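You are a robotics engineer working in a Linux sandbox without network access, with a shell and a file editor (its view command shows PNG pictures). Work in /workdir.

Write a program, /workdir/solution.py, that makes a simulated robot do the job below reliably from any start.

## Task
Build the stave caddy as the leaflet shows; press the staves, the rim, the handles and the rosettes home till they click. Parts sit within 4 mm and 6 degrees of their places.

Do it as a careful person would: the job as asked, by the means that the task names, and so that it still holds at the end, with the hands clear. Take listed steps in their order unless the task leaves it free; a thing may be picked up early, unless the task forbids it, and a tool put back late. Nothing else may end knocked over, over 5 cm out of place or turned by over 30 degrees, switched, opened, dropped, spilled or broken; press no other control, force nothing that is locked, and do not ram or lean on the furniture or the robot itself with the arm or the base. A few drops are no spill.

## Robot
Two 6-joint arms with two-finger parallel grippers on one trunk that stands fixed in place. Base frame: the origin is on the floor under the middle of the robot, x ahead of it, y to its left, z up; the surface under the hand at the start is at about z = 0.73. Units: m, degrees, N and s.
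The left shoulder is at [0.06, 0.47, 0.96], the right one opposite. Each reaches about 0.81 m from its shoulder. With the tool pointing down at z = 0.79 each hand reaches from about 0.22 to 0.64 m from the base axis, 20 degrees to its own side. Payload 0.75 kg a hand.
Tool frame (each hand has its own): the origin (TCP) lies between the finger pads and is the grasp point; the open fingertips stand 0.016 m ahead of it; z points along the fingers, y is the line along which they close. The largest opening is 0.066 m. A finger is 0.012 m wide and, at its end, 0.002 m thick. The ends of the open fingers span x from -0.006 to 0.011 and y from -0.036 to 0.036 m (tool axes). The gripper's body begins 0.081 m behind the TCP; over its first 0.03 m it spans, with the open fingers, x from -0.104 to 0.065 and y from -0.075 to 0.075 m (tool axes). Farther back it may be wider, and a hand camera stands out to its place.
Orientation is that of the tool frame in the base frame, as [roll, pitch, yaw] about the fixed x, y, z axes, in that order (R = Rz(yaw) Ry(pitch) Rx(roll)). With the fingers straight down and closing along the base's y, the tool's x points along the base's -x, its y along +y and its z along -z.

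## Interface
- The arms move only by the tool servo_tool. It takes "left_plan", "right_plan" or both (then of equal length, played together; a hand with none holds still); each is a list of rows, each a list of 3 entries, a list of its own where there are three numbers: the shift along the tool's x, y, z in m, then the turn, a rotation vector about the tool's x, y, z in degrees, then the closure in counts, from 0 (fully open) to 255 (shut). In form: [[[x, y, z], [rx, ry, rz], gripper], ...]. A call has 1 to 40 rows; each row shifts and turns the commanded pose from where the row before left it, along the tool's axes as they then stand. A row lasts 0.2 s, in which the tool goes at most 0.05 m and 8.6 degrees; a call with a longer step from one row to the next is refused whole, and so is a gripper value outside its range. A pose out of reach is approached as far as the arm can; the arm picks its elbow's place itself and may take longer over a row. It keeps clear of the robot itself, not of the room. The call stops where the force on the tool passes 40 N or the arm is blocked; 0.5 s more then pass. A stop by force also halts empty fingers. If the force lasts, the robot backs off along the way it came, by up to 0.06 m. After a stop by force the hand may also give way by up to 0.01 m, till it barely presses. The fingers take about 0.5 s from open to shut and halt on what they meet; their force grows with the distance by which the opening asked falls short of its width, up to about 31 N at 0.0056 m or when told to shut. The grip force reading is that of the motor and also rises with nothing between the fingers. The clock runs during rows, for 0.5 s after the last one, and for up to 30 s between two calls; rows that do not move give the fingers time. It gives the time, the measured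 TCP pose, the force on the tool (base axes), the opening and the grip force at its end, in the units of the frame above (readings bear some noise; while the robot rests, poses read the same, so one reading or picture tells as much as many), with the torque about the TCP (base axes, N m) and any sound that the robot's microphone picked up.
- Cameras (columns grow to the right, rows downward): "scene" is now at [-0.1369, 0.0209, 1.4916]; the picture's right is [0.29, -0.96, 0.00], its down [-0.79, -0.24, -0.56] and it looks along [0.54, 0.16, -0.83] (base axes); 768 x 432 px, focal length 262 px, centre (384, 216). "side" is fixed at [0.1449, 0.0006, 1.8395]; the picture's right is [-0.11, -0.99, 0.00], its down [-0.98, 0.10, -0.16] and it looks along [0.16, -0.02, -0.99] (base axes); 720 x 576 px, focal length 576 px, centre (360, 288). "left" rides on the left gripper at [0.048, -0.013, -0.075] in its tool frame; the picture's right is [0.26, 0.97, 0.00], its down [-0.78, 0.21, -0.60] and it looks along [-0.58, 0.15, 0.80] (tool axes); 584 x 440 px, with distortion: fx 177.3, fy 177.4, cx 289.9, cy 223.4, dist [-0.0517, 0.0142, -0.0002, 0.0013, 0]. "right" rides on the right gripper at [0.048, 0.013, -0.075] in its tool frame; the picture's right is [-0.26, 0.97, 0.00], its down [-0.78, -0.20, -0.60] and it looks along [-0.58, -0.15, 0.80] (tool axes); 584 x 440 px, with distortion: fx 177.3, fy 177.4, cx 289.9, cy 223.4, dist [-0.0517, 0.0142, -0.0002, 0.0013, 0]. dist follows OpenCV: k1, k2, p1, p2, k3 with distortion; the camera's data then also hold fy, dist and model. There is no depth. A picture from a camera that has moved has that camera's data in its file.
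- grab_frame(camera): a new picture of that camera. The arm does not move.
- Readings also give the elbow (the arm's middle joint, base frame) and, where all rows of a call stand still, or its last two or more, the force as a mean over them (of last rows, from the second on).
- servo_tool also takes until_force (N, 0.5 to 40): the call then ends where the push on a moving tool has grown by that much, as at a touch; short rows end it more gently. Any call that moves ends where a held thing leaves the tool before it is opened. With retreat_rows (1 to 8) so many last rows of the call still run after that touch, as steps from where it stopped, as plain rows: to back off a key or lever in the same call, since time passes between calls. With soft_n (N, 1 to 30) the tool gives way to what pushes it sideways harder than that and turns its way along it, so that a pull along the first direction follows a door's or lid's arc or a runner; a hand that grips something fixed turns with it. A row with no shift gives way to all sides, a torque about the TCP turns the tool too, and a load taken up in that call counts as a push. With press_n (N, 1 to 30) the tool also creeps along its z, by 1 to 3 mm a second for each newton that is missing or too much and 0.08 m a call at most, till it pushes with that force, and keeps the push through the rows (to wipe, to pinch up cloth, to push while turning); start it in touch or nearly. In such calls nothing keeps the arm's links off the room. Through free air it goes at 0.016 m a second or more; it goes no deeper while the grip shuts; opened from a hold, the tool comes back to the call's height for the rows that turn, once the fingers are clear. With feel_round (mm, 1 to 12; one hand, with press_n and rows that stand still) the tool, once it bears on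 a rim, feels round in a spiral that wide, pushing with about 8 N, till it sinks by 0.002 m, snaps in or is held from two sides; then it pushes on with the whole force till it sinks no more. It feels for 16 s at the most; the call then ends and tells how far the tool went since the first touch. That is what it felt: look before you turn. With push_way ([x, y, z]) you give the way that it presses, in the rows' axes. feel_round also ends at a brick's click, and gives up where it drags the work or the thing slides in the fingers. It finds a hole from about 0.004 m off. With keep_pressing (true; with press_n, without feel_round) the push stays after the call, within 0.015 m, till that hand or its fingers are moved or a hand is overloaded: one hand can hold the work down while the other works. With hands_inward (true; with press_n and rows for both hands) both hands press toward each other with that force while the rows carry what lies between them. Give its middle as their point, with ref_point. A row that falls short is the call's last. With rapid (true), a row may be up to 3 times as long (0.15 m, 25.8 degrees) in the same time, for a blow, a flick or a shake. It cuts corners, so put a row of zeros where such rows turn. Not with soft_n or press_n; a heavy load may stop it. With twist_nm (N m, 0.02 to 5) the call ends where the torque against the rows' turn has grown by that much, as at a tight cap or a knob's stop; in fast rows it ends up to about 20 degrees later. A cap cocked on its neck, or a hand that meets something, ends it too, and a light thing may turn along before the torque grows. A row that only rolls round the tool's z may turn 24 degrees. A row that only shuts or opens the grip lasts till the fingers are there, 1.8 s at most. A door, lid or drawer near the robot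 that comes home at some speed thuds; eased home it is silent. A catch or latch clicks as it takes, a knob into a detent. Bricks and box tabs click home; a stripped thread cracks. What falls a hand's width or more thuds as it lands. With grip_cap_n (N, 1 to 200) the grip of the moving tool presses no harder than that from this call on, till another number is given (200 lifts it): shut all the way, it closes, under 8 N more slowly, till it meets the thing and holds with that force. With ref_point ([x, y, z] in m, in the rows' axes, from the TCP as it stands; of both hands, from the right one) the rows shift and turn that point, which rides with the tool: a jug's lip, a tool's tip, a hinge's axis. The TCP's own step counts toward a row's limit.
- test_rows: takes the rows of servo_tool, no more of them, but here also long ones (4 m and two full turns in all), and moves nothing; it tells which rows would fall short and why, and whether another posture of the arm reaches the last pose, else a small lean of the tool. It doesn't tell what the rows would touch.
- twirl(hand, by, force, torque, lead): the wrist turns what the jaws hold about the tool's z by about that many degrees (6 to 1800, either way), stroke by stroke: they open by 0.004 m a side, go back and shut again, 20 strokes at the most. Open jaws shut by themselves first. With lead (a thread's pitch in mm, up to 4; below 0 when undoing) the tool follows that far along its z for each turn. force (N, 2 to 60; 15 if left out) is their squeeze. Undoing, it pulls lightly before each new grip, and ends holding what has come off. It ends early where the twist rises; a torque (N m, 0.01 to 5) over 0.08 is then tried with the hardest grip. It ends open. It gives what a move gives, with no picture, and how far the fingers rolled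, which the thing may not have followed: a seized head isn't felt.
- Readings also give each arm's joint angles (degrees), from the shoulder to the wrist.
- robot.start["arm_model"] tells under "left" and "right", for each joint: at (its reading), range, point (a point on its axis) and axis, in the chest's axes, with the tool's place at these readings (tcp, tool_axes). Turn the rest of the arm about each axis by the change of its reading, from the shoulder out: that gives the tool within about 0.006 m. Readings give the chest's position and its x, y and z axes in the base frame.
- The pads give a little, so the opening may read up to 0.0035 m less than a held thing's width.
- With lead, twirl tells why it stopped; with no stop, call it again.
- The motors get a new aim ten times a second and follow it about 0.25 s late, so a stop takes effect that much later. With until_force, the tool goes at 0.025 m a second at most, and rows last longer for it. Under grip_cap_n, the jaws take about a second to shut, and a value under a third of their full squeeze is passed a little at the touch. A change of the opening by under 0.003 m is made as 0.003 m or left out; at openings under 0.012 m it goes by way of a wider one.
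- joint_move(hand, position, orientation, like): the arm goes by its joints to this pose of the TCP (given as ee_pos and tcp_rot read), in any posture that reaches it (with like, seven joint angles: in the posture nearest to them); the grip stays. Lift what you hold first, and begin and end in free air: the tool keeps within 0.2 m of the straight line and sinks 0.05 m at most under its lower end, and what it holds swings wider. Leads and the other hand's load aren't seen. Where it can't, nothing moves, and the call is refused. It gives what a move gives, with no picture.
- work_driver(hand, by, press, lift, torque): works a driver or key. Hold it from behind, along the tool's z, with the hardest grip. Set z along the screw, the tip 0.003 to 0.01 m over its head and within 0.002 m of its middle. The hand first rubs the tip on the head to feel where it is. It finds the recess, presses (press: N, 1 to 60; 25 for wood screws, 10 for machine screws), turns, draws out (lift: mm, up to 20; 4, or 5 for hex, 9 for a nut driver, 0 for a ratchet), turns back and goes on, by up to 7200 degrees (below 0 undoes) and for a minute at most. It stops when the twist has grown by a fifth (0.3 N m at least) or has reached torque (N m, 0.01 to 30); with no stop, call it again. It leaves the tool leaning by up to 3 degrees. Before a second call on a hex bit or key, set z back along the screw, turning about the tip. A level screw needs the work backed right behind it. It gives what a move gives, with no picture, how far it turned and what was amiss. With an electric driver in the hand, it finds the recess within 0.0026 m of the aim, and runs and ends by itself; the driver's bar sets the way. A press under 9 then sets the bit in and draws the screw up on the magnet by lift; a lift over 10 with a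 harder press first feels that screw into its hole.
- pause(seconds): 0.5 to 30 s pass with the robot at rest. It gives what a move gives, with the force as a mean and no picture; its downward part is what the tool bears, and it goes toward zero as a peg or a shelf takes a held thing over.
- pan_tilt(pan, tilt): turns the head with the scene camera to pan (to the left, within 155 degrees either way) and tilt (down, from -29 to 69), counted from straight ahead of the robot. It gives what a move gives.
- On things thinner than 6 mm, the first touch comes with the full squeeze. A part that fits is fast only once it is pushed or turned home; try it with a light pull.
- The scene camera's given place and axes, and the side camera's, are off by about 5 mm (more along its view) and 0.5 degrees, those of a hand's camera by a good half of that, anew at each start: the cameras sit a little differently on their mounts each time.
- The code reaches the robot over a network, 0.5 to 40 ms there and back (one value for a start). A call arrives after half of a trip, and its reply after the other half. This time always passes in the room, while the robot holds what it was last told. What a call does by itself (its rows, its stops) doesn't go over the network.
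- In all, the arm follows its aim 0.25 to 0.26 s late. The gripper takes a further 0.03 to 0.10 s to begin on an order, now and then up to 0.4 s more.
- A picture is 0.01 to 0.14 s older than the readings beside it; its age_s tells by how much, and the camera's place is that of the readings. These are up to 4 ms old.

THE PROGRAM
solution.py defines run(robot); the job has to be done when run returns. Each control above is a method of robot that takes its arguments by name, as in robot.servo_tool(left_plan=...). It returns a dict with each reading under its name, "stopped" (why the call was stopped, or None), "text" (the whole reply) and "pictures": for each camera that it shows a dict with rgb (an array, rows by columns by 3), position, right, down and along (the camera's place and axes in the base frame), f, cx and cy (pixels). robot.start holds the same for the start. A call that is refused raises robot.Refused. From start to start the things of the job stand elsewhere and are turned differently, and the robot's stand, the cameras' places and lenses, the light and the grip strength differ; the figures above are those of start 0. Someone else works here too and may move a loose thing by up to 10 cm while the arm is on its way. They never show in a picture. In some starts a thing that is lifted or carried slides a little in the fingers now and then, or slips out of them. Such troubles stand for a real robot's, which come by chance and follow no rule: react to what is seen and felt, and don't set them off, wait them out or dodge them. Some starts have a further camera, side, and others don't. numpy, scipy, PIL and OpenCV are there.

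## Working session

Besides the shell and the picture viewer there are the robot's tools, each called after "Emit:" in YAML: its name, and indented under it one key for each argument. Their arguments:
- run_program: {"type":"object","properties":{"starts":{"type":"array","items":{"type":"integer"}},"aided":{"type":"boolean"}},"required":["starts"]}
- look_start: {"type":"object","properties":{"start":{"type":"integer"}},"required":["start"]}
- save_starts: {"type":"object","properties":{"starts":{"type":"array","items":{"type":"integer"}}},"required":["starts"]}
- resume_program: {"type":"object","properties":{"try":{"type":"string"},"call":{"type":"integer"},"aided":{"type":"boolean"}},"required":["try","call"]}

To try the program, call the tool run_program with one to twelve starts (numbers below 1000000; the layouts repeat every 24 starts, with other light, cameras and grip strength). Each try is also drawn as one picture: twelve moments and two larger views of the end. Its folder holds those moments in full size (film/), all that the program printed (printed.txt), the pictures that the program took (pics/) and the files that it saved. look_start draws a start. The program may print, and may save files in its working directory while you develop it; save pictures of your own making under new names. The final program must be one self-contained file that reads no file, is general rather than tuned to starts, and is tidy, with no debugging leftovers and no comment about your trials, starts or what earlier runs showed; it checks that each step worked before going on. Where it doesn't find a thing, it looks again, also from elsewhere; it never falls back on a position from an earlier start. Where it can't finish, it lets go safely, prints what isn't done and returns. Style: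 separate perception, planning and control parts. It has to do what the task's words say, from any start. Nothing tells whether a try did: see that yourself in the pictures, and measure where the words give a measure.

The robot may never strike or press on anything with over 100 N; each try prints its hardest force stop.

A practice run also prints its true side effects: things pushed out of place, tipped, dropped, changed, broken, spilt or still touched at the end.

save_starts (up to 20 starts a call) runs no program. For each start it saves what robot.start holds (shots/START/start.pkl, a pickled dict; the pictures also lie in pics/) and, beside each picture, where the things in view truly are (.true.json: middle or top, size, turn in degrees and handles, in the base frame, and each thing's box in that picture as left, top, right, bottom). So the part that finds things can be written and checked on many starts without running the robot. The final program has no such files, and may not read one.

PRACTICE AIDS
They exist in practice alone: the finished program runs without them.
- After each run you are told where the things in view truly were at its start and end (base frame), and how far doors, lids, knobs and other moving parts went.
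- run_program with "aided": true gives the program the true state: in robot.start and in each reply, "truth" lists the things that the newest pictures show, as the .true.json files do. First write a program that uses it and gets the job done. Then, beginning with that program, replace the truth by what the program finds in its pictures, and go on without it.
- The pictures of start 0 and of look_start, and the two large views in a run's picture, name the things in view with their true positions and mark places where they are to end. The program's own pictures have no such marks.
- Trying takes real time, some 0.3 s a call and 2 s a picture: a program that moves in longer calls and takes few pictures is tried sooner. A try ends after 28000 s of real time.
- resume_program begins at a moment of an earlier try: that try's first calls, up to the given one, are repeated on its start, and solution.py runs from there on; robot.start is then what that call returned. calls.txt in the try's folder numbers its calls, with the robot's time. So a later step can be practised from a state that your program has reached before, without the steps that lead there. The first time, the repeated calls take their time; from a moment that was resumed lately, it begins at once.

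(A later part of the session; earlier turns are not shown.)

```bash
cd /workdir/dev; cat src/80_steps.py
```

```text
# ======================================================================================
# The job: its steps
# ======================================================================================

TCP = np.zeros(3)
TRIES = 10
TRIAL_SHIFTS = [(-0.4, 0), (-0.4, 0), (-1.9, 0), (1.1, 0), (-0.4, 1.5), (-0.4, -1.5)]


class Job(Scout):
    @property
    def clicks(self):
        return self.left.clicks + self.right.clicks

    @property
    def clicked(self):
        """Whether a click has been heard since the present part was taken."""
        return self.clicks > self.earlier_clicks

    def persist(self, arm, take, put, sits):
        """Takes a part and puts it in its place, again and again until it sits there."""
        self.misses, self.earlier_clicks = 0, self.clicks
        for self.tries in range(TRIES):
            try:
                if not arm.holds:
                    take(arm)
                    self.earlier_clicks = self.clicks
                put(arm)
            except Trouble as trouble:
                note("TROUBLE", trouble)
                self.back_off(arm)
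            if not arm.holds and sits(arm):
                return
        raise Trouble("it does not come to sit right")

    def back_off(self, arm):
        """Takes the hand straight up, with empty fingers a little apart."""
        arm.relax()
        if not arm.holds:
            arm.grip(min(arm.width + 8 * MM, OPEN))
        arm.rise(max(self.crossing(arm) - arm.target[2, 3], 0), stride=0.02)

    def push_home(self, arm, tool, point, depth, opening):
        """Pushes the load into its holes, from a pose at their mouths, and lets go once it has sunk by depth.

        It is not pressed where the hand has landed wide; after each miss it is aimed a little differently.
        """
        mouth = apply(tool, point)
        ahead, aside = TRIAL_SHIFTS[self.misses % len(TRIAL_SHIFTS)]
        aim = shifted(tool, spin(2, bearing(mouth - arm.chain.shoulder)) @ (ahead, aside, 0) * MM)
        for _ in range(4):
            arm.settle(shifted(aim, 4.5 * MM * UP), point, within=MM, tries=3)
            before = arm.at(point) - apply(aim, point)
            arm.move(shifted(aim, -3 * MM * UP), stride=0.003, free=False)
            miss = arm.at(point) - apply(aim, point)
            note("land", before / MM, miss / MM)
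            if miss[2] < -0.7 * MM or np.linalg.norm(miss[:2]) < 1.4 * MM:
                break
            arm.move(shifted(aim, 8 * MM * UP), stride=0.004, free=False)
        for followed, deeper in ((1.5 * MM, 1.2 * depth), (0.8 * depth, 2.2 * depth)):
            if not self.clicked and arm.at(point)[2] < mouth[2] - followed:
                arm.move(shifted(aim, -deeper * UP), stride=0.003, free=False)
        if not self.clicked:
            arm.press(aim, point, 16, mouth[2] - 0.018, mouth[2] - depth)
        note("try", ahead, aside, before / MM, miss / MM, (arm.at(point) - mouth) / MM, arm.force)
        if not self.clicked and arm.at(point)[2] > mouth[2] - depth:
            self.misses += 1
            arm.move(shifted(aim, 0.012 * UP), stride=0.004, free=False)
            if not self.rimmed or self.spot_caddy(arm.past_load(arm.look())):
                raise Trouble("it has missed its hole")
            # The caddy has come along, so the pin is in its hole after all.
            note("STUCK")
            arm.move(shifted(aim, -2 * MM * UP), stride=0.003, free=False)
        arm.grip(opening)

    def tap_home(self, arm, point, place, blocks, give):
        """Sets the shut fingertips on a point, draws it over its place and presses; returns whether it bore them."""
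        tool, tip = tapping_pose(arm.chain, point, blocks)
        arm.travel(shifted(tool, 6 * MM * UP), max(tool[2, 3] + 0.02, arm.target[2, 3]), 0)
        arm.settle(shifted(tool, 4 * MM * UP), tip, within=MM)
        arm.move(shifted(tool, -3 * MM * UP), stride=0.003, free=False)
        arm.bear(tool, tip, 5)
        if not self.clicked:
            arm.press(shifted(tool, place - point), tip, 31, point[2] - give)
        bore = arm.at(tip)[2] > point[2] - give
        arm.rise(0.025)
        return bore

    # The base

    def centre_base(self):
        """Hauls the base to where both arms reach it well."""
        spot, far = work_spot(*sight_room([view for _, view in self.table_views], self.places["base"]), self.places["base"])
        note("spot", spot[:2, 3], far[:2, 3])
        arm = self.right
        for _ in range(8):
            self.seek_caddy(arm)
            base = self.places["base"]
            turn = wrap(yaw_of(spot) - yaw_of(base), 180)
            way, detour = (np.linalg.norm((end - base)[:2, 3]) for end in (spot, far))
            note("base", base[:2, 3], yaw_of(base))
            if way < 0.015 and abs(turn) < 18:
                break
            end, way = (far, detour) if abs(turn) > 20 + way / 0.0015 and way < detour else (spot, way)
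            end = flat_pose(*end[:3, 3], yaw_of(base) + np.sign(turn) * min(abs(turn), 10 + way / 0.0015))
            other = self.left if arm is self.right else self.right
            if plan_haul(other.chain, base, end)[0] > plan_haul(arm.chain, base, end)[0] + 0.1:
                self.park(arm)
                arm = other
                continue
            try:
                self.haul(arm, base, end)
            except Trouble as trouble:
                note("TROUBLE", trouble)
            arm.relax()
            arm.rise(0.04)
            arm.closure = 0
        self.park(self.left)

    def haul(self, arm, start, end):
        merit, grip, width = plan_haul(arm.chain, start, end)
        note("haul", arm.name, width, merit, tilt_of(grip))
        corner = lowest_corner(30)
        arm.travel(shifted(start @ grip, 6 * MM * UP), 0.85, width)
        arm.settle(shifted(start @ grip, 6 * MM * UP), corner, within=1.2 * MM)
        arm.move(shifted(start @ grip, -3 * MM * UP), stride=0.004, free=False)
        arm.bear(start @ grip, corner, 8)
        depth = arm.at(corner)[2]
        note("depth", (depth - BASE_TOP) / MM)
        if depth < BASE_TOP - 0.011:
            raise Trouble("the fingertips have missed the base")
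        distance, angle = gap(start, end)
        count = int(max(distance / 0.018, angle / 8)) + 1
        for share in np.r_[np.arange(1, count + 1) / count, 1]:
            arm.bear(blend(start, end, share) @ grip, corner, 8)
            self.places["base"] = levelled(arm.tool @ inverse(grip), BASE_TOP)
            if arm.at(corner)[2] > depth + 3.5 * MM:
                raise Trouble("the fingertips have come out of the holes")

    # The pad

    def lay_pad(self):
        self.seek_caddy(self.right)
        self.pad_drift = np.zeros(3)
        self.persist(self.right, self.take_pad, self.put_pad, self.pad_sits)

    def take_pad(self, arm):
        pad = self.seek_pad()
        blocks = self.tray_blocks() + [Block(self.places["rim"], BASE_HALF, self.places["rim"][2, 3])]
        easy, grip, pad, _ = best_transfer(arm.chain, pad_grips(), OPEN, (either_way(pad), blocks, 0.06),
                                           (either_way(self.places["base"]), [], 0.06))
        note("pad grip", pad[:3, 3] / MM, easy, 180 - tilt_of(grip), grip[:3, 3] / MM)
        if easy < 0:
            self.places["pad"] = roomier_place(arm.chain, pad, blocks)
            self.slide_pad(arm, pad, self.places["pad"], blocks)
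            raise Trouble("the pad had no room for the hand")
        arm.travel(shifted(pad @ grip, 0.045 * UP), SAFE_HEIGHT, OPEN)
        pads = find_pads(arm.look(), pad[:2, 3], 0.08, pad[2, 3])
        if not pads or gap(turned_like(pads[0], pad), pad)[0] > 0.015:
            raise Trouble("the pad is no longer where it was")
        pad = turned_like(pads[0], pad)
        arm.move(shifted(pad @ grip, 0.018 * UP))
        arm.settle(shifted(pad @ grip, 0.018 * UP))
        arm.move(pad @ grip, stride=0.008)
        held = inverse(pad) @ arm.tool
        arm.grip(0.052)
        note("pad width", arm.width, (held - grip)[:3, 3] / MM)
        if not arm.holds:
            raise Trouble("the pad is not in the fingers")
        arm.load, arm.load_bodies = inverse(shifted(grip, (held - grip)[:3, 3] * [1, 0, 1])), [PAD_BODY]
        arm.taken_at = pad @ grip
        arm.rise(0.02)

    def slide_pad(self, arm, pad, end, blocks):
        """Sets both fingertips on the pad and slides it to another pose."""
        grip, width, lean = plan_slide(arm.chain, pad, end, blocks)
        note("slide", (end - pad)[:3, 3] / MM, wrap(yaw_of(end) - yaw_of(pad)), lean, width, yaw_of(pad @ grip), clearance(pad @ grip, width, blocks))
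        arm.travel(shifted(pad @ grip, 0.11 * UP), self.floor, width)
        arm.move(shifted(pad @ grip, 8 * MM * UP), stride=0.02)
        arm.move(shifted(pad @ grip, -2 * MM * UP), stride=0.003, free=False)
        for share in np.linspace(0, 1, 6):
            arm.bear(blend(pad, end, share) @ grip, lowest_corner(lean), 6)
        self.back_off(arm)

    def put_pad(self, arm):
        self.seek_caddy(arm)
        base = shifted(self.places["base"], -self.pad_drift)
        tool = easiest(arm.chain, [place @ inverse(arm.load) for place in either_way(base)], arm.width)
        arm.travel(shifted(tool, 5 * MM * UP), BASE_TOP + 0.06)
        arm.settle(shifted(tool, 5 * MM * UP))
        arm.move(shifted(tool, -0.5 * MM * UP), stride=0.003, free=False)
        arm.grip(OPEN)
        arm.rise(0.03)

    def pad_sits(self, arm):
        """Whether the pad lies in the middle of the base; a small miss is allowed for in the next try."""
        pad, base = self.sight_laid_pad(arm), self.places["base"]
        if pad is None:
            return False
        self.places["pad"] = pad
        distance, angle = gap(pad, base)
        if distance < 5 * MM:
            self.pad_drift += 0.6 * (pad - base)[:3, 3]
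        return max(distance / MM, angle) < 2 + 0.25 * self.tries

    def mind_pad(self, arm):
        """Slides the pad back to the middle of the base if it has been jogged."""
        for _ in range(4):
            pad, base = self.sight_laid_pad(arm), self.places["base"]
            if pad is None:
                continue
            distance, angle = gap(pad, base)
            if distance < 3 * MM and angle < 4.5:
                return
            end = pose(blend(pad, base, 1.4)[:3, 3], blend(pad, base, 2 * (angle > 4))[:3, :3])
            with contextlib.suppress(Trouble):
                self.slide_pad(arm, pad, end, self.stave_blocks())
        if pad is None:
            raise Trouble("the pad is no longer on the base")

    # The staves

    def set_staves(self):
        arm = self.right
        while not self.standing.all():
            holes = apply(self.places["base"], STAVE_HOLES)
            self.hole = np.where(self.standing, 0, np.linalg.norm(holes - arm.chain.shoulder, axis=1)).argmax()
            self.persist(arm, self.take_stave, self.put_stave, self.stave_sits)
            self.mind_pad(arm)
            checkpoint(self, "stave")

    def stave_top(self):
        return apply(self.places["base"], STAVE_HOLES[self.hole] + (STAVE_TOP - BASE_TOP) * UP)

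    def take_stave(self, arm):
        if not self.racked.any():
            raise Trouble("no stave is left")
        slot = np.flatnonzero(self.racked)[0]
        foot = apply(self.places["rack"], RACK_PLACES[slot])
        blocks = self.tray_blocks(without=slot)
        easy, (pick, _) = stave_grip(arm.chain, [(foot + STAVE_LENGTH * UP, 0.026, blocks, 0.11),
                                                 (self.stave_top(), 0.02, self.stave_blocks(), 0.11)])
        note("stave", slot, "hole", self.hole, easy, 180 - tilt_of(pick))
        arm.travel(shifted(pick, 0.035 * UP), self.floor, 0.04)
        rack, backing, each = fit_rack(arm.look(), self.places["rack"], self.racked)
        seen = apply(rack, RACK_PLACES[slot])
        note("racked", (seen - foot) / MM, backing, each[slot])
        if backing < 0.35:
            self.seek_rack()
            raise Trouble("the stave rack is no longer where it was")
        self.places["rack"], self.racked[slot] = rack, False
        self.close_on(arm, pose(seen), shifted(pick, -foot), 0.026, 0.012, [STAVE_BODY])
        arm.rise(0.025)

    def put_stave(self, arm):
        rotation = holding_pose(arm.chain, self.stave_top(), arm.load, self.stave_blocks())[:3, :3]

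        def upright(foot):
            return grip_at(foot, turn_onto(rotation @ arm.load[:3, 2], UP) @ rotation, arm.load[:3, 3])

        arm.travel(upright(apply(self.places["base"], (0, 0, 0.1))), self.crossing(arm))
        view = arm.look()
        self.confirm_caddy(arm, arm.past_load(view))
        arm.travel(upright(apply(self.places["base"], (0, 0, 0.028))), arm.target[2, 3])
        close = arm.look()
        stave, backing = sight_held_stave([view, close], arm.tool, arm.tool @ arm.load)
        note("held", apply(inverse(arm.tool), stave[:3, 3]) / MM - arm.load[:3, 3] / MM, tilt_of(stave), backing)
        if backing < 0.35:
            raise Trouble("the stave is not to be seen in the fingers")
        arm.load = inverse(arm.tool) @ stave
        self.confirm_caddy(arm, arm.past_load(close))
        hole, foot = apply(self.places["base"], STAVE_HOLES[self.hole]), arm.load[:3, 3]
        arm.move(upright(hole + 0.028 * UP))
        arm.move(upright(hole + 0.004 * UP))
        self.push_home(arm, upright(hole), foot, 5.5 * MM, 0.02)
        arm.rise(0.035)

    def stave_sits(self, arm):
        """Whether a stave stands in the hole; one that has not clicked yet is pressed home."""
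        firm = 0
        for _ in range(TRIES):
            if self.clicked or firm == 2:
                self.standing[self.hole] = True
                return True
            arm.closure = 0
            view = self.seek_caddy(arm)
            if self.marks[self.hole] > 0.85:
                return False
            _, top, backing = sight_loose_stave(view, self.stave_top() - (STAVE_LENGTH - MM) * UP)
            note("in hole?", (top - self.stave_top()) / MM, backing, self.marks[self.hole])
            firm += self.tap_home(arm, top, self.stave_top(), self.stave_blocks(), 6 * MM)
            note("tapped", self.clicked, firm)
        raise Trouble("a stave cannot be pressed home")

    # The bands

    def slip_on_bands(self):
        self.park(self.right)
        while self.layers < len(BANDS):
            self.colour = BANDS[self.layers]
            self.persist(self.left, self.take_band, self.put_band, self.band_sits)
            self.layers += 1
            checkpoint(self, "band")
        self.park(self.left)

    def band_places(self, depth):
        """The poses of a band whose underside is so far below the staves' tops."""
        return either_way(levelled(self.places["base"], STAVE_TOP - depth))

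    def take_band(self, arm):
        ends = self.band_places(0.012), self.stave_blocks(), 0.05
        if self.caught is not None:
            return self.free_band(arm, *plan_hooking(arm.chain, self.caught, self.stave_blocks(), ends)[1:3])
        easy, grip, band, _ = plan_hooking(arm.chain, self.seek_band(self.colour), self.band_blocks(), ends)
        note("band grip", band[:3, 3] / MM, tilt_of(band), easy, 180 - tilt_of(grip), grip[:3, 3] / MM)
        arm.travel(shifted(band @ grip, 0.07 * UP), SAFE_HEIGHT, 0.04)
        seen, backing = fit_band([arm.look().shrunk(2)], band)
        note("band again", (seen - band)[:3, 3] / MM, backing)
        if backing < 0.4:
            raise Trouble("the band is no longer where it was")
        self.hook(arm, seen, grip)
        self.lift_clear(arm)

    def free_band(self, arm, grip, band):
        """Lifts off a band that has caught on the staves' tops."""
        note("free", band[2, :2], grip[:3, 3] / MM, 180 - tilt_of(grip), ease(arm.chain, band @ grip, 0.022, self.stave_blocks()))
        arm.travel(shifted(band @ grip, 0.04 * band[:3, 2]), SAFE_HEIGHT, 0.022)
        self.hook(arm, band, grip)
        arm.rise(STAVE_TOP + 0.02 - apply(band, np.vstack(BAND_BODY))[:, 2].min(), stride=0.006)
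        arm.taken_at = easiest(arm.chain, [place @ grip for place in either_way(self.places[self.colour])], 0.022)

    def hook(self, arm, band, grip):
        """A grip would squash a band. So the fingers leave its wall some play, and roll until it hangs in them."""
        self.reach_for(arm, shifted(band, 4 * MM * band[:3, 2]), grip, 0.022, 0.018 * band[:3, 2])
        arm.move(band @ grip, stride=0.003, free=False)
        arm.taken_at, miss = band @ grip, apply(inverse(band @ grip), arm.at(TCP))
        note("band reached", miss / MM)
        grip = grip @ pose(miss * [1, 0, 1])
        arm.grip(BAND_WALL + MM)
        note("band play", arm.width)
        if arm.holds or arm.width < BAND_WALL:
            arm.grip(0.022)
            raise Trouble("the fingers have pinched the band")
        droop = np.degrees(np.arctan((arm.width - BAND_WALL) / (16 * MM)))
        arm.move(band @ about_wall(droop + 5) @ grip, stride=0.003, free=False)
        arm.hooking, arm.load, arm.load_bodies = arm.closure, inverse(about_wall(droop) @ grip), BAND_BODY

    def reach_for(self, arm, part, grip, width, offset):
        """Comes to a part from this offset, with the fingers so far apart; returns the grip that it has got to."""
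        tool = arm.taken_at = part @ grip
        arm.closure = closure_for(width)
        arm.move(shifted(tool, offset), stride=0.02)
        arm.settle(shifted(tool, offset), within=1.2 * MM, tries=3)
        arm.move(tool, stride=0.008)
        miss = apply(inverse(tool), arm.at(TCP))
        note("reached", miss / MM)
        if np.linalg.norm(miss) > 7 * MM:
            raise Trouble("the fingers have met something")
        return grip @ pose(miss * [1, 0, 1])

    def close_on(self, arm, part, grip, width, depth, bodies):
        arm.load, arm.load_bodies = inverse(self.reach_for(arm, part, grip, width, depth * UP)), bodies
        arm.grip(0)
        note("closed", arm.width)
        if not arm.holds:
            raise Trouble("it is not in the fingers")

    def set_down(self, arm, tool):
        """Lets go of the load at this pose of the tool."""
        above = shifted(tool, (max(PLATFORM_EDGE + 0.1 - tool[0, 3], 0), 0, 0.04))
        arm.travel(above, self.crossing(arm))
        arm.move(shifted(tool, 0.02 * UP), shifted(tool, MM * UP), stride=0.008, free=False)
        arm.grip(min(arm.width + 0.016, OPEN))
        arm.rise(0.04)

    def put_back(self, arm):
        self.set_down(arm, arm.taken_at)

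    def lift_clear(self, arm):
        """Lifts the load off the tray and, where the robot's platform stands out over it, draws it forward."""
        arm.rise(0.03)
        nearest = apply(arm.tool @ arm.load, np.vstack(arm.load_bodies))[:, 0].min()
        if nearest < PLATFORM_EDGE + 0.015:
            arm.move(shifted(arm.target, (PLATFORM_EDGE + 0.02 - nearest, 0, 0)), stride=0.015)

    def hover(self, arm, places, blocks=()):
        """Holds the load at the easiest of these poses and takes a picture."""
        tool = easiest(arm.chain, [place @ inverse(arm.load) for place in places], arm.width, blocks, 0.02)
        arm.travel(tool, max(tool[2, 3], self.crossing(arm)))
        return arm.look()

    def confirm_caddy(self, arm, view):
        if not self.spot_caddy(view):
            self.seek_caddy(arm)
            raise Trouble("the base is no longer where it was")

    def put_band(self, arm):
        """Hooks the band's far corner over the staves, draws it back until the near one clears them, and lowers it."""
        views, tools, taken = [], [], arm.load
        near = np.sign(inverse(taken)[:3, 3]) * [1, 1, 0]

        def sight(view):
            views.append(view)
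            tools.append(arm.tool)
            arm.load, contrast = sight_held_band(views, tools, taken)
            if contrast < 0.52:
                self.set_down(arm, shifted(arm.taken_at, 0.022 * UP))
                raise Trouble("the band is not to be seen in the fingers")
            self.confirm_caddy(arm, arm.past_load(view))

        def held_at(drawn, up, tilt):
            band = turned_like(self.band_places(0)[0], arm.tool @ arm.load)
            turn = from_rotvec(tilt * np.cross(near, UP) * [1, 0.6, 0])
            return band @ pose((drawn * near + up * UP) * MM, turn) @ inverse(arm.load)

        sight(self.hover(arm, self.band_places(-0.035)))
        arm.move(held_at(-3, 18, 8))
        sight(arm.look())
        arm.settle(held_at(-3, 13, 8), arm.load[:3, 3], within=0.8 * MM)
        checkpoint(self, "low")
        for stage in [held_at(-3, 0, 8)], [held_at(1.5, -1, 8)], [held_at(1, -6, 4), held_at(0, -13, 1)]:
            arm.move(*stage, stride=0.003, free=False)
            note("stage", apply(inverse(held_at(0, 0, 0) @ arm.load), apply(arm.tool, arm.load[:3, 3])) / MM * (near + UP))
            checkpoint(self, "low")
        arm.grip(0.03)
        arm.rise(0.05)

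    def band_sits(self, arm):
        """Whether the band lies level round the staves; one that has caught on them is noted."""
        arm.closure, views = 0, []
        for _ in range(2):
            views.append(self.past_staves(self.seek_caddy(arm)))
            band = sight_placed_band(views, self.places["base"], self.layers)
            sits = band is not None and tilt_of(band) < 4 and band[2, 3] < self.layer_height(0.5)
            self.caught = None if sits else band
            if sits:
                return True
        return False
```

```bash
cd /workdir/dev; cat src/70_job.py src/82_top.py src/90_run.py
```

```text
# ======================================================================================
# The job: what is known of the table, and finding things on it
# ======================================================================================

# Distance, turn, lean and side lean of the views in which an arm learns its offsets.
LEARNING_VIEWS = [(0.22, 0, 0, 0), (0.21, -45, 10, 0), (0.21, 0, 10, -22), (0.21, 45, 10, 0), (0.21, 0, 10, 22),
                  (0.24, 0, 35, 0), (0.28, 20, 0, 0)]
PLATE_HEIGHTS = {"base": BASE_TOP, "rim": TRAY + RIM_THICKNESS}
MIDDLE_SPOTS = [(x, y) for y in (0.0, 0.12, -0.12) for x in (0.44, 0.32, 0.55)]
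LEFT_SPOTS = [(0.43, 0.28), (0.33, 0.22), (0.53, 0.2), (0.56, 0.38), (0.33, 0.4), (0.25, 0.28), (0.45, 0.48), (0.62, 0.28)]
RIGHT_SPOTS = [(0.33, -0.22), (0.25, -0.25), (0.43, -0.25), (0.33, -0.4), (0.45, -0.42), (0.23, -0.42), (0.33, -0.1),
               (0.55, -0.3), (0.55, -0.48), (0.33, -0.58)]


class Scout:
    """Looks for the parts with the hands' cameras and remembers where they are."""

    def __init__(self, robot):
        self.left, self.right = Arm(robot, "left"), Arm(robot, "right")
        self.records, self.outlines, self.table_views = [], {}, []
        self.places, self.rosettes = {}, []
        self.looks, self.layers, self.rimmed, self.handles = 0, 0, False, []
        self.floor, self.on_rim, self.caught = SAFE_HEIGHT, [], None
        self.standing = np.zeros(len(STAVE_HOLES), bool)
        self.racked = np.ones(len(RACK_PLACES), bool)

    def home(self, arm):
        return pose((0.33, -0.36 * arm.chain.side, 1.0), hand_down(20 * arm.chain.side))

    def park(self, arm):
        if gap(arm.target, self.home(arm))[0] > 0.02:
            arm.travel(self.home(arm), 0.94)

    def look_at(self, arm, target, *how):
        """Pictures the target; None if the arm cannot get such a view."""
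        floor = self.crossing(arm)
        tool = viewpoint(arm.chain, np.asarray(target, float), *how, floor=floor)
        if tool is None:
            return None
        arm.travel(tool, floor)
        return arm.past_load(arm.look())

    def crossing(self, arm):
        """The height at which a hand, with what it holds, clears all that is on the table."""
        return max(self.floor, self.floor - FINGERTIP - 5 * MM + arm.overhang())

    def sweep(self, arm, spots):
        """Overviews of these spots of the table, one after the other."""
        for (x, y), turn in zip(spots, itertools.cycle((0, -30, 25))):
            view = self.look_at(arm, (x, y, TRAY), 0.3, turn)
            if view is not None:
                yield view, (x, y)

    def near(self, arm, place, spots):
        """Views of a place: two close ones, then overviews about it and of other spots."""
        for _ in range(2):
            self.looks += 1
            turn = (0, 30, -30)[self.looks % 3]
            view = self.look_at(arm, place - (0, 0.12 * arm.chain.side * arm.holds, 0), 0.22, turn)
            if view is not None:
                yield view, place[:2]
        around = [place[:2] + shift for shift in ((0, 0), (0.08, 0), (0, 0.1), (0, -0.1))]
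        yield from self.sweep(arm, around + spots)

    def learn(self, arm, name, spots, views):
        """Finds a plate and pictures it from several sides, for the arm's calibration."""
        z, taken = PLATE_HEIGHTS[name], []
        for view, _ in self.sweep(arm, spots):
            taken.append(view)
            sighting = sight_plates(view, z).get(name)
            if sighting:
                break
        else:
            raise Trouble("the %s is not to be seen" % name)
        self.records.append((arm.chain, name, z, sighting))
        for how in views:
            view = self.look_at(arm, sighting.plate[:3, 3], *how)
            if view is not None:
                taken.append(view)
                found = sight_plates(view, z).get(name)
                if found:
                    sighting = found
                    self.records.append((arm.chain, name, z, found))
        if arm.chain not in self.outlines:
            arm.chain.mount_error, self.outlines[arm.chain] = sight_fingers(arm.chain, taken)
        plates = calibrate(self.records, self.outlines)
        for (_, kind, height, _), plate in zip(self.records, plates):
            self.places[kind] = levelled(plate, height)
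        self.table_views += [(arm.chain, view) for view in taken]
        for chain, view in self.table_views:
            view.camera = chain.true_pose(view.joints) @ chain.mount()

    def get_ready(self):
        """Calibrates both arms on the base and the rim, and finds the stave rack."""
        for arm in (self.left, self.right):
            arm.jump(self.home(arm))
        self.learn(self.left, "base", MIDDLE_SPOTS, LEARNING_VIEWS)
        self.park(self.left)
        self.learn(self.right, "base", [self.places["base"][:2, 3]] + MIDDLE_SPOTS, LEARNING_VIEWS)
        self.learn(self.right, "rim", RIGHT_SPOTS, LEARNING_VIEWS[:4])
        self.seek_rack()
        for _, view in self.table_views[-4:]:
            self.note_rosettes(view)

    def seek_rack(self):
        """Finds the stave rack, starting behind the rim."""
        for spot in [self.places["rim"][:2, 3] + (0.2, -0.07), (0.5, -0.3), (0.6, -0.3), (0.5, -0.4), (0.5, -0.2)]:
            views = [self.look_at(self.right, (*spot, 0.78), 0.24, turn, 15) for turn in (-25, 25)]
            views = [view for view in views if view is not None]
            if views:
                rack, scores = find_rack(views, spot)
                note("rack", rack[:2, 3], scores)
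                if np.median(scores) > 0.15:
                    self.places["rack"] = rack
                    self.note_rosettes(views[0])
                    return
        raise Trouble("the staves are not to be seen")

    def note_rosettes(self, view, middle=None):
        """Notes the rosettes that a view shows about a point or the right tray, and returns them."""
        view = view.behind([apply(self.places["base"], CADDY_BODY)] * self.rimmed)
        seen = find_rosettes(view, apply(self.places["rack"], TRAY_MIDDLE) if middle is None else middle, 0.26, TRAY)
        self.rosettes = seen + [old for old in self.rosettes if all(gap(old, new)[0] > 0.02 for new in seen)]
        return seen

    def layer_height(self, more=0):
        return BASE_TOP + (self.layers + more) * BAND_HEIGHT

    def rim_seat(self, above=0.0):
        return levelled(self.places["base"], STAVE_TOP + above)

    def caddy_guesses(self, view):
        """Poses at which the view may show the base, beginning with the known one."""
        known = self.places["base"]
        yield known
        if self.rimmed:
            yield from rim_guesses(view, known[:2, 3], 0.22, STAVE_TOP)
        yield from find_pads(view, known[:2, 3], 0.2, BASE_TOP)
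        if self.layers:
            yield from band_guesses(view, known[:2, 3], 0.25, self.layer_height(-1))
        sighting = sight_plates(view, BASE_TOP, least=7).get("base")
        if sighting:
            yield sighting.plate

    def spot_caddy(self, view):
        """Notes the base's pose if the view shows it; returns whether it does."""
        known, fits = self.places["base"], []
        for guess in self.caddy_guesses(view):
            guess = turned_like(levelled(guess, BASE_TOP), known)
            if self.rimmed:
                rim = levelled(guess, STAVE_TOP)
                hidden = view.behind([apply(rim, body) for body in self.on_rim])
                fits.append((*fit_rim(hidden, rim, (5, 5, 1.5, 0.3, 0.3, 3)), None))
            else:
                fits.append(fit_caddy(view, guess, self.standing, self.layers))
            if fits[-1][1] > 0.72:
                break
        place, backing, each = max(fits, key=lambda fit: fit[1])
        note("caddy", (place - known)[:3, 3] / MM, wrap(yaw_of(place) - yaw_of(known)), [f[1] for f in fits], each)
        if backing > 0.53:
            self.places["base"], self.marks = levelled(place, BASE_TOP), each
        return backing > 0.53

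    def seek_caddy(self, arm):
        """Finds the base where it was, or else near by; returns the view that shows it."""
        middle = self.places["base"][:3, 3] + 0.06 * self.rimmed * UP
        for view, _ in self.near(arm, middle, MIDDLE_SPOTS):
            if self.spot_caddy(view):
                return view
        raise Trouble("the base is not to be seen")

    def seek_pad(self):
        """Finds the pad in two views that agree, and notes the rosettes that they show."""
        arm = self.right
        start = self.places["pad"] if "pad" in self.places else self.places["rack"] @ flat_pose(-0.2, -0.09, 0, 0)
        for view, spot in self.near(arm, start[:3, 3], RIGHT_SPOTS + MIDDLE_SPOTS):
            for pad in find_pads(view, spot, 0.25, TRAY, ANY_LEVEL):
                second = self.look_at(arm, pad[:3, 3], 0.19, -25)
                for again in find_pads(second, pad[:2, 3], 0.1, pad[2, 3], ANY_LEVEL) if second else []:
                    if np.linalg.norm((again - pad)[:2, 3]) < 0.012:
                        self.places["pad"] = fit_pad([view, second], again, ANY_LEVEL)[0]
                        self.note_rosettes(view)
                        return self.places["pad"]
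        raise Trouble("the pad is not to be seen")

    def past_staves(self, view):
        """The view without what the standing staves hide."""
        return view.behind([apply(self.places["base"], STAVE_CORE + hole - HOLE_DEPTH * UP) for hole in STAVE_HOLES[self.standing]])

    def sight_laid_pad(self, arm):
        """The pose of the pad on or near the base; None if it is not there."""
        arm.closure = 0
        view, base = self.past_staves(self.seek_caddy(arm)), self.places["base"]
        fits = [fit_pad([view], guess, (5, 5, 5)) for guess in [base] + pad_guesses(view, base[:2, 3], 0.15, BASE_TOP)]
        pad, backing = max(fits, key=lambda fit: fit[1])
        note("pad on base", apply(inverse(base), pad[:3, 3]) / MM, wrap(yaw_of(pad) - yaw_of(base), 180), [f[1] for f in fits])
        return turned_like(pad, base) if backing > 0.55 else None

    def seek_band(self, colour):
        """Finds a band in two views that agree, and notes the other bands that they show."""
        arm = self.left
        start = self.places[colour][:3, 3] if colour in self.places else np.array([*LEFT_SPOTS[0], TRAY])
        for view, spot in self.near(arm, start, LEFT_SPOTS + MIDDLE_SPOTS):
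            band = self.note_bands(view, spot).get(colour)
            second = None if band is None else self.look_at(arm, band[:3, 3], 0.22, -25)
            again = second and self.note_bands(second, band[:2, 3]).get(colour)
            if again is not None and gap(turned_like(again, band), band)[0] < 0.012:
                self.places[colour] = fit_band([view, second], again)[0]
                return self.places[colour]
        raise Trouble("the %s band is not to be seen" % colour)

    def note_bands(self, view, middle):
        """Notes the loose bands that a view shows, and returns them by colour."""
        found = {colour: place for colour, place in find_bands(view, middle, 0.28, TRAY).items()
                 if gap(place, self.places["base"])[0] > 0.08}
        self.places.update(found)
        return found

    def seek_rim(self):
        for view, _ in self.near(self.right, self.places["rim"][:3, 3], RIGHT_SPOTS + MIDDLE_SPOTS):
            sighting = sight_plates(view, PLATE_HEIGHTS["rim"]).get("rim")
            if sighting:
                self.places["rim"] = levelled(sighting.plate, sighting.plate[2, 3])
                return self.places["rim"]
        raise Trouble("the rim is not to be seen")

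    def seek_handle(self):
        """Finds a handle in its rack."""
        slots = [self.places["rack"] @ slot for slot in HANDLE_SLOTS]
        for view, _ in self.near(self.right, (self.places["rack"] @ HANDLE_RACK)[:3, 3], []):
            self.note_rosettes(view)
            for slot in slots:
                note("handle?", handle_shows(view, slot))
                if handle_shows(view, slot) > 0.5:
                    return slot
        raise Trouble("no handle is to be seen")

    def seek_rosette(self):
        """Finds a loose rosette in two views that agree."""
        arm = self.right
        start = self.rosettes[0][:3, 3] if self.rosettes else apply(self.places["rack"], TRAY_MIDDLE)
        for view, spot in self.near(arm, start, RIGHT_SPOTS + MIDDLE_SPOTS):
            for rosette in self.note_rosettes(view, spot):
                second = self.look_at(arm, rosette[:3, 3], 0.2, -30, 15)
                for again in find_rosettes(second, rosette[:2, 3], 0.04, TRAY) if second else []:
                    place, likeness = max((fit_rosette([view, second], shifted(again, lower * UP), 6) for lower in (0, TABLE - TRAY)),
                                          key=lambda fit: fit[1])
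                    note("rosette", place[:3, 3] / MM, tilt_of(place), yaw_of(place), likeness)
                    if likeness > 0.36 and place[2, 3] < TRAY + 0.025:
                        self.rosettes = [other for other in self.rosettes if gap(other, place)[0] > 0.025]
                        return place
        raise Trouble("no rosette is to be seen")

    def band_blocks(self):
        """The bands that wait for their turn."""
        return [Block(self.places[colour], np.add(BAND_HALF, BAND_WALL / 2), TRAY + BAND_HEIGHT, BAND_CORNER, BAND_WALL)
                for colour in BANDS[self.layers + 1:] if colour in self.places]

    def tray_blocks(self, without=None):
        """What stands on the right tray, but for the stave in one slot."""
        rack = self.places["rack"]
        blocks = [Block(rack, (0.035, 0.112), TRAY + RACK_HEIGHT), Block(rack @ ROSETTE_RACK, (0.012, 0.045), TRAY + 0.014),
                  Block(rack @ HANDLE_RACK, (0.047, 0.039), TRAY + (0.013 if len(self.handles) == 2 else 0.055))]
        blocks += [post(apply(rack, RACK_PLACES[slot]), STAVE_RADIUS, TRAY + STAVE_LENGTH)
                   for slot in np.flatnonzero(self.racked) if slot != without]
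        return blocks + [post(rosette[:3, 3], ROSETTE_RADIUS, rosette[2, 3] + HEART_TOP) for rosette in self.rosettes]

    def spare_spots(self):
        """Spots of the right tray that are free once the pad and the rim have left it."""
        return apply(self.places["rack"], [(-0.21, y, 0) for y in (-0.08, -0.02, 0.04)])

    def caddy_blocks(self):
        """The caddy with its rim, and its handles."""
        rim = self.rim_seat()
        return [Block(rim, (0.072, 0.056), STAVE_TOP - 0.008)] + [Block(rim @ seat, (0.04, 0.005), STAVE_TOP + HANDLE_TOP)
                                                                  for seat in self.handles]

    def stave_blocks(self):
        return [post(hole, STAVE_RADIUS, STAVE_TOP) for hole in apply(self.places["base"], STAVE_HOLES[self.standing])]

    # The rim

    def fit_on_rim(self):
        self.persist(self.right, self.take_rim, self.put_rim, self.rim_sits)
        self.rimmed = True

    def take_rim(self, arm):
        rim = self.seek_rim()
        easy, grip, rim, _ = best_transfer(arm.chain, rim_grips(), 0.04, (either_way(rim), self.tray_blocks(), 0.1),
                                           (either_way(self.rim_seat()), [], 0.05))
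        note("rim grip", rim[:3, 3] / MM, easy, 180 - tilt_of(grip), grip[:3, 3] / MM)
        arm.travel(shifted(rim @ grip, 0.05 * UP), self.floor, 0.05)
        seen, backing = fit_rim(arm.look(), rim, (6, 6, 3, 1, 1, 3))
        note("rim again", (seen - rim)[:3, 3] / MM, tilt_of(seen), backing)
        if backing < 0.5:
            raise Trouble("the rim is no longer where it was")
        self.close_on(arm, seen, grip, 0.04, 0.014, RIM_BODY)
        self.lift_clear(arm)

    def put_rim(self, arm):
        hand = inverse(arm.load)
        aside = pose((-0.04 * hand[:3, 0] - 2.1 * hand[:3, 3]) * [1, 1, 0])
        seat = easiest(arm.chain, [seat @ hand for seat in either_way(self.rim_seat())], arm.width) @ arm.load
        view = self.hover(arm, [shifted(seat, 0.04 * UP) @ aside])
        load, backing = fit_load(view, arm.tool, arm.load, rim_outline)
        if backing < 0.5:
            self.put_back(arm)
            raise Trouble("the rim is not to be seen in the fingers")
        arm.load = load
        self.confirm_caddy(arm, arm.past_load(view))
        tool = turned_like(self.rim_seat(RIM_THICKNESS), seat) @ inverse(load)
        arm.move(shifted(tool, 0.025 * UP), shifted(tool, 0.005 * UP))
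        self.push_home(arm, tool, load[:3, 3], 4.5 * MM, 0.036)
        arm.rise(0.035)

    def rim_sits(self, arm):
        """Whether the rim is on the staves; if it has not clicked yet, both fingertips press it home."""
        for _ in range(3):
            arm.closure = 0
            view = self.look_at(arm, self.rim_seat()[:3, 3], 0.16) or arm.look()
            guesses = [self.rim_seat(), self.rim_seat(6 * MM)] + rim_guesses(view, self.rim_seat()[:2, 3], 0.2, STAVE_TOP)
            rim, backing = max((fit_rim(view, guess, (4, 4, 4, 2, 2, 2)) for guess in guesses), key=lambda fit: fit[1])
            note("rim on", (rim - self.rim_seat())[:3, 3] / MM, tilt_of(rim), backing, self.clicked)
            if backing < 0.6 or rim[2, 3] > STAVE_TOP + 9 * MM or tilt_of(rim) > 5:
                return False
            self.places["base"] = turned_like(levelled(rim, BASE_TOP), self.places["base"])
            if self.clicked:
                return True
            plans = [(grip_at(rim[:3, 3], rim[:3, :3] @ hand_down(yaw, lean), lowest_corner(lean)), lean)
                     for yaw in (0, 180) for lean in range(-24, 41, 8)]
            tool, lean = max(plans, key=lambda plan: ease(arm.chain, plan[0], OPEN, lift=0.03) - abs(plan[1]) / 100)
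            arm.travel(shifted(tool, 8 * MM * UP), self.floor, OPEN)
            arm.settle(shifted(tool, 6 * MM * UP), lowest_corner(lean), within=MM)
            arm.move(shifted(tool, -2 * MM * UP), stride=0.003, free=False)
            if not self.clicked:
                arm.press(tool, lowest_corner(lean), 31, STAVE_TOP - 6 * MM)
            arm.rise(0.03)
        return self.clicked or rim[2, 3] < STAVE_TOP + 2 * MM

    # The handles

    def fit_on_handles(self):
        for self.seat in sorted(HANDLE_SEATS, key=lambda seat: -(self.rim_seat() @ seat)[0, 3]):
            self.persist(self.right, self.take_handle, self.put_handle, self.handle_sits)
            self.handles.append(self.seat)
            self.on_rim.append(apply(self.seat, HANDLE_BODY))
            checkpoint(self, "handle")

    def take_handle(self, arm):
        handle = self.seek_handle()
        easy, grip, handle, _ = best_transfer(arm.chain, handle_grips(), 0.03, (either_way(handle), [], 0.06),
                                              (either_way(self.rim_seat() @ self.seat), [], 0.06))
        note("handle grip", easy, 180 - tilt_of(grip))
        arm.travel(shifted(handle @ grip, 0.055 * UP), self.floor, 0.03)
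        self.close_on(arm, handle, grip, 0.03, 0.045, [HANDLE_BODY])
        arm.rise(0.025)

    def put_handle(self, arm):
        self.floor = TOP_HEIGHT
        view = self.hover(arm, either_way(self.rim_seat(0.06) @ self.seat))
        self.confirm_caddy(arm, arm.past_load(view))
        hovering = arm.tool @ arm.load
        arm.move(turned_like(self.rim_seat(0.06) @ self.seat, hovering) @ inverse(arm.load))
        arm.move(turned_like(self.rim_seat(0.018) @ self.seat, hovering) @ inverse(arm.load))
        close = arm.look()
        self.spot_caddy(arm.past_load(close))
        arm.load = sight_held_handle([view, close], arm.tool, arm.load)
        tool = turned_like(self.rim_seat(HANDLE_PEG) @ self.seat, hovering) @ inverse(arm.load)
        self.push_home(arm, tool, arm.load[:3, 3], 4 * MM, 0.026)
        arm.rise(0.055)

    def handle_sits(self, arm):
        """Whether a handle stands in its holes; one that has not clicked yet is pressed home."""
        for _ in range(3):
            arm.closure = 0
            view = self.seek_caddy(arm)
            seat = self.rim_seat() @ self.seat
            shares = [handle_shows(view, shifted(seat, above * UP)) for above in (0, 5 * MM)]
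            note("handle on", shares, self.clicked)
            if self.clicked or max(shares) < 0.4:
                return self.clicked
            top = apply(seat, (HANDLE_TOP + 4 * MM) * UP)
            bore = self.tap_home(arm, top, top, self.caddy_blocks(), 9 * MM)
        return self.clicked or bore

    # The rosettes

    def fit_on_rosettes(self):
        for self.hole in ROSETTE_HOLES:
            self.persist(self.right, self.take_rosette, self.put_rosette, self.rosette_sits)
            self.on_rim.append(ROSETTE_BODY + self.hole - ROSETTE_PIN * UP)
            checkpoint(self, "rosette")

    def rosette_place(self, above):
        """The pose of a rosette whose pin ends so far above the mouth of its hole."""
        return self.rim_seat(above) @ pose(self.hole)

    def take_rosette(self, arm):
        """Takes a rosette; one that has tipped over where it is hard to get at is laid down elsewhere instead."""
        rosette = self.seek_rosette()
        blocks = self.tray_blocks() + self.caddy_blocks() + [Block(pose(), (1, 1), min(rosette[2, 3], TRAY))]
        self.rosettes.insert(0, rosette)
        plan = best_transfer(arm.chain, rosette_grips(), 0.042, (level_ways(rosette), blocks, 0.06),
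                             (any_way(self.rosette_place(-ROSETTE_PIN)), self.caddy_blocks(), 0.06))
        note("rosette grip", plan[0], 180 - tilt_of(plan[1]), 180 - tilt_of(plan[2] @ plan[1]))
        if plan[0] < 0 and tilt_of(rosette) > 10:
            places = handy_places(arm.chain, rosette, self.spare_spots(), rosette_grips(), 0.042, blocks)
            easy, grip, _, place = best_transfer(arm.chain, tipped_grips(), 0.042, ([rosette], blocks, 0.06), (places, blocks, 0.06))
            note("rosette move", easy, 180 - tilt_of(rosette @ grip), place[:3, 3] / MM)
            if easy > plan[0] + 0.1:
                self.pick_rosette(arm, rosette, grip)
                self.set_down(arm, place @ inverse(arm.load))
                self.rosettes[0] = place
                raise Trouble("the rosette had no room for the hand")
        self.pick_rosette(arm, plan[2], plan[1])
        self.rosettes.pop(0)

    def pick_rosette(self, arm, rosette, grip):
        arm.travel(shifted(rosette @ grip, 0.035 * UP), self.floor, 0.05)
        face = apply(rosette, ROSETTE_FACE * UP)
        seen, likeness = fit_rosette([arm.look()], rosette)
        shift = apply(seen, ROSETTE_FACE * UP) - face
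        note("rosette again", shift / MM, tilt_of(seen), likeness)
        if likeness < 0.25 or np.linalg.norm(shift) > 0.012 or abs(tilt_of(seen) - tilt_of(rosette)) > 10:
            raise Trouble("the rosette is no longer where it was")
        self.close_on(arm, shifted(rosette, shift), grip, 0.042, 0.014, [ROSETTE_BODY])
        if arm.width < 0.016:
            arm.grip(0.042)
            raise Trouble("the rosette has tipped in the fingers")
        arm.rise(0.03)

    def put_rosette(self, arm):
        tools = [place @ inverse(arm.load) for place in any_way(self.rosette_place(-ROSETTE_PIN))]
        rotation = easiest(arm.chain, tools, 0.04, self.caddy_blocks())[:3, :3]

        def held_at(above):
            return grip_at(self.rosette_place(above)[:3, 3], rotation, arm.load[:3, 3])

        arm.travel(held_at(0.05), self.crossing(arm))
        self.confirm_caddy(arm, arm.past_load(arm.look()))
        arm.move(held_at(0.05), held_at(0.006))
        view = arm.look()
        self.spot_caddy(arm.past_load(view))
        load, backing = sight_held_rosette(view, arm.tool, arm.load)
        if backing < 0.45:
            self.put_back(arm)
            raise Trouble("the rosette is not to be seen in the fingers")
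        arm.load = load
        self.push_home(arm, held_at(0), arm.load[:3, 3], 3 * MM, 0.04)
        arm.rise(0.03)

    def rosette_sits(self, arm):
        """Whether a rosette is in its hole; one that has not clicked yet is pressed home."""
        for _ in range(3):
            arm.closure = 0
            view = self.seek_caddy(arm)
            seat = self.rosette_place(-ROSETTE_PIN)
            seen = find_rosettes(view, seat[:2, 3], 0.03, seat[2, 3])
            note("rosette on", [(s - seat)[:3, 3] / MM for s in seen], self.clicked)
            if self.clicked or not seen:
                return self.clicked
            top = apply(seat, (HEART_TOP + 3 * MM) * UP)
            bore = self.tap_home(arm, top, top, self.caddy_blocks(), 9 * MM)
        return self.clicked or bore

    def withdraw(self):
        """Sets down what is still held and takes both hands clear."""
        for arm, step in itertools.product((self.left, self.right), (self.back_off, self.put_back, self.park)):
            if step != self.put_back or arm.holds:
                with contextlib.suppress(Trouble, arm.robot.Refused):
                    step(arm)


def run(robot):
    job = Job(robot)
    steps = [("finding the kit", job.get_ready), ("bringing the base within reach", job.centre_base), ("the pad", job.lay_pad),
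             ("the staves", job.set_staves), ("the bands", job.slip_on_bands), ("the rim", job.fit_on_rim),
             ("the handles", job.fit_on_handles), ("the rosettes", job.fit_on_rosettes)]
    for done, (name, step) in enumerate(steps):
        try:
            step()
        except (Trouble, robot.Refused) as trouble:
            print("Stopped, as %s. Not done: %s." % (trouble, ", ".join(name for name, _ in steps[done:])))
            break
    else:
        print("The caddy is built.")
    job.withdraw()
```

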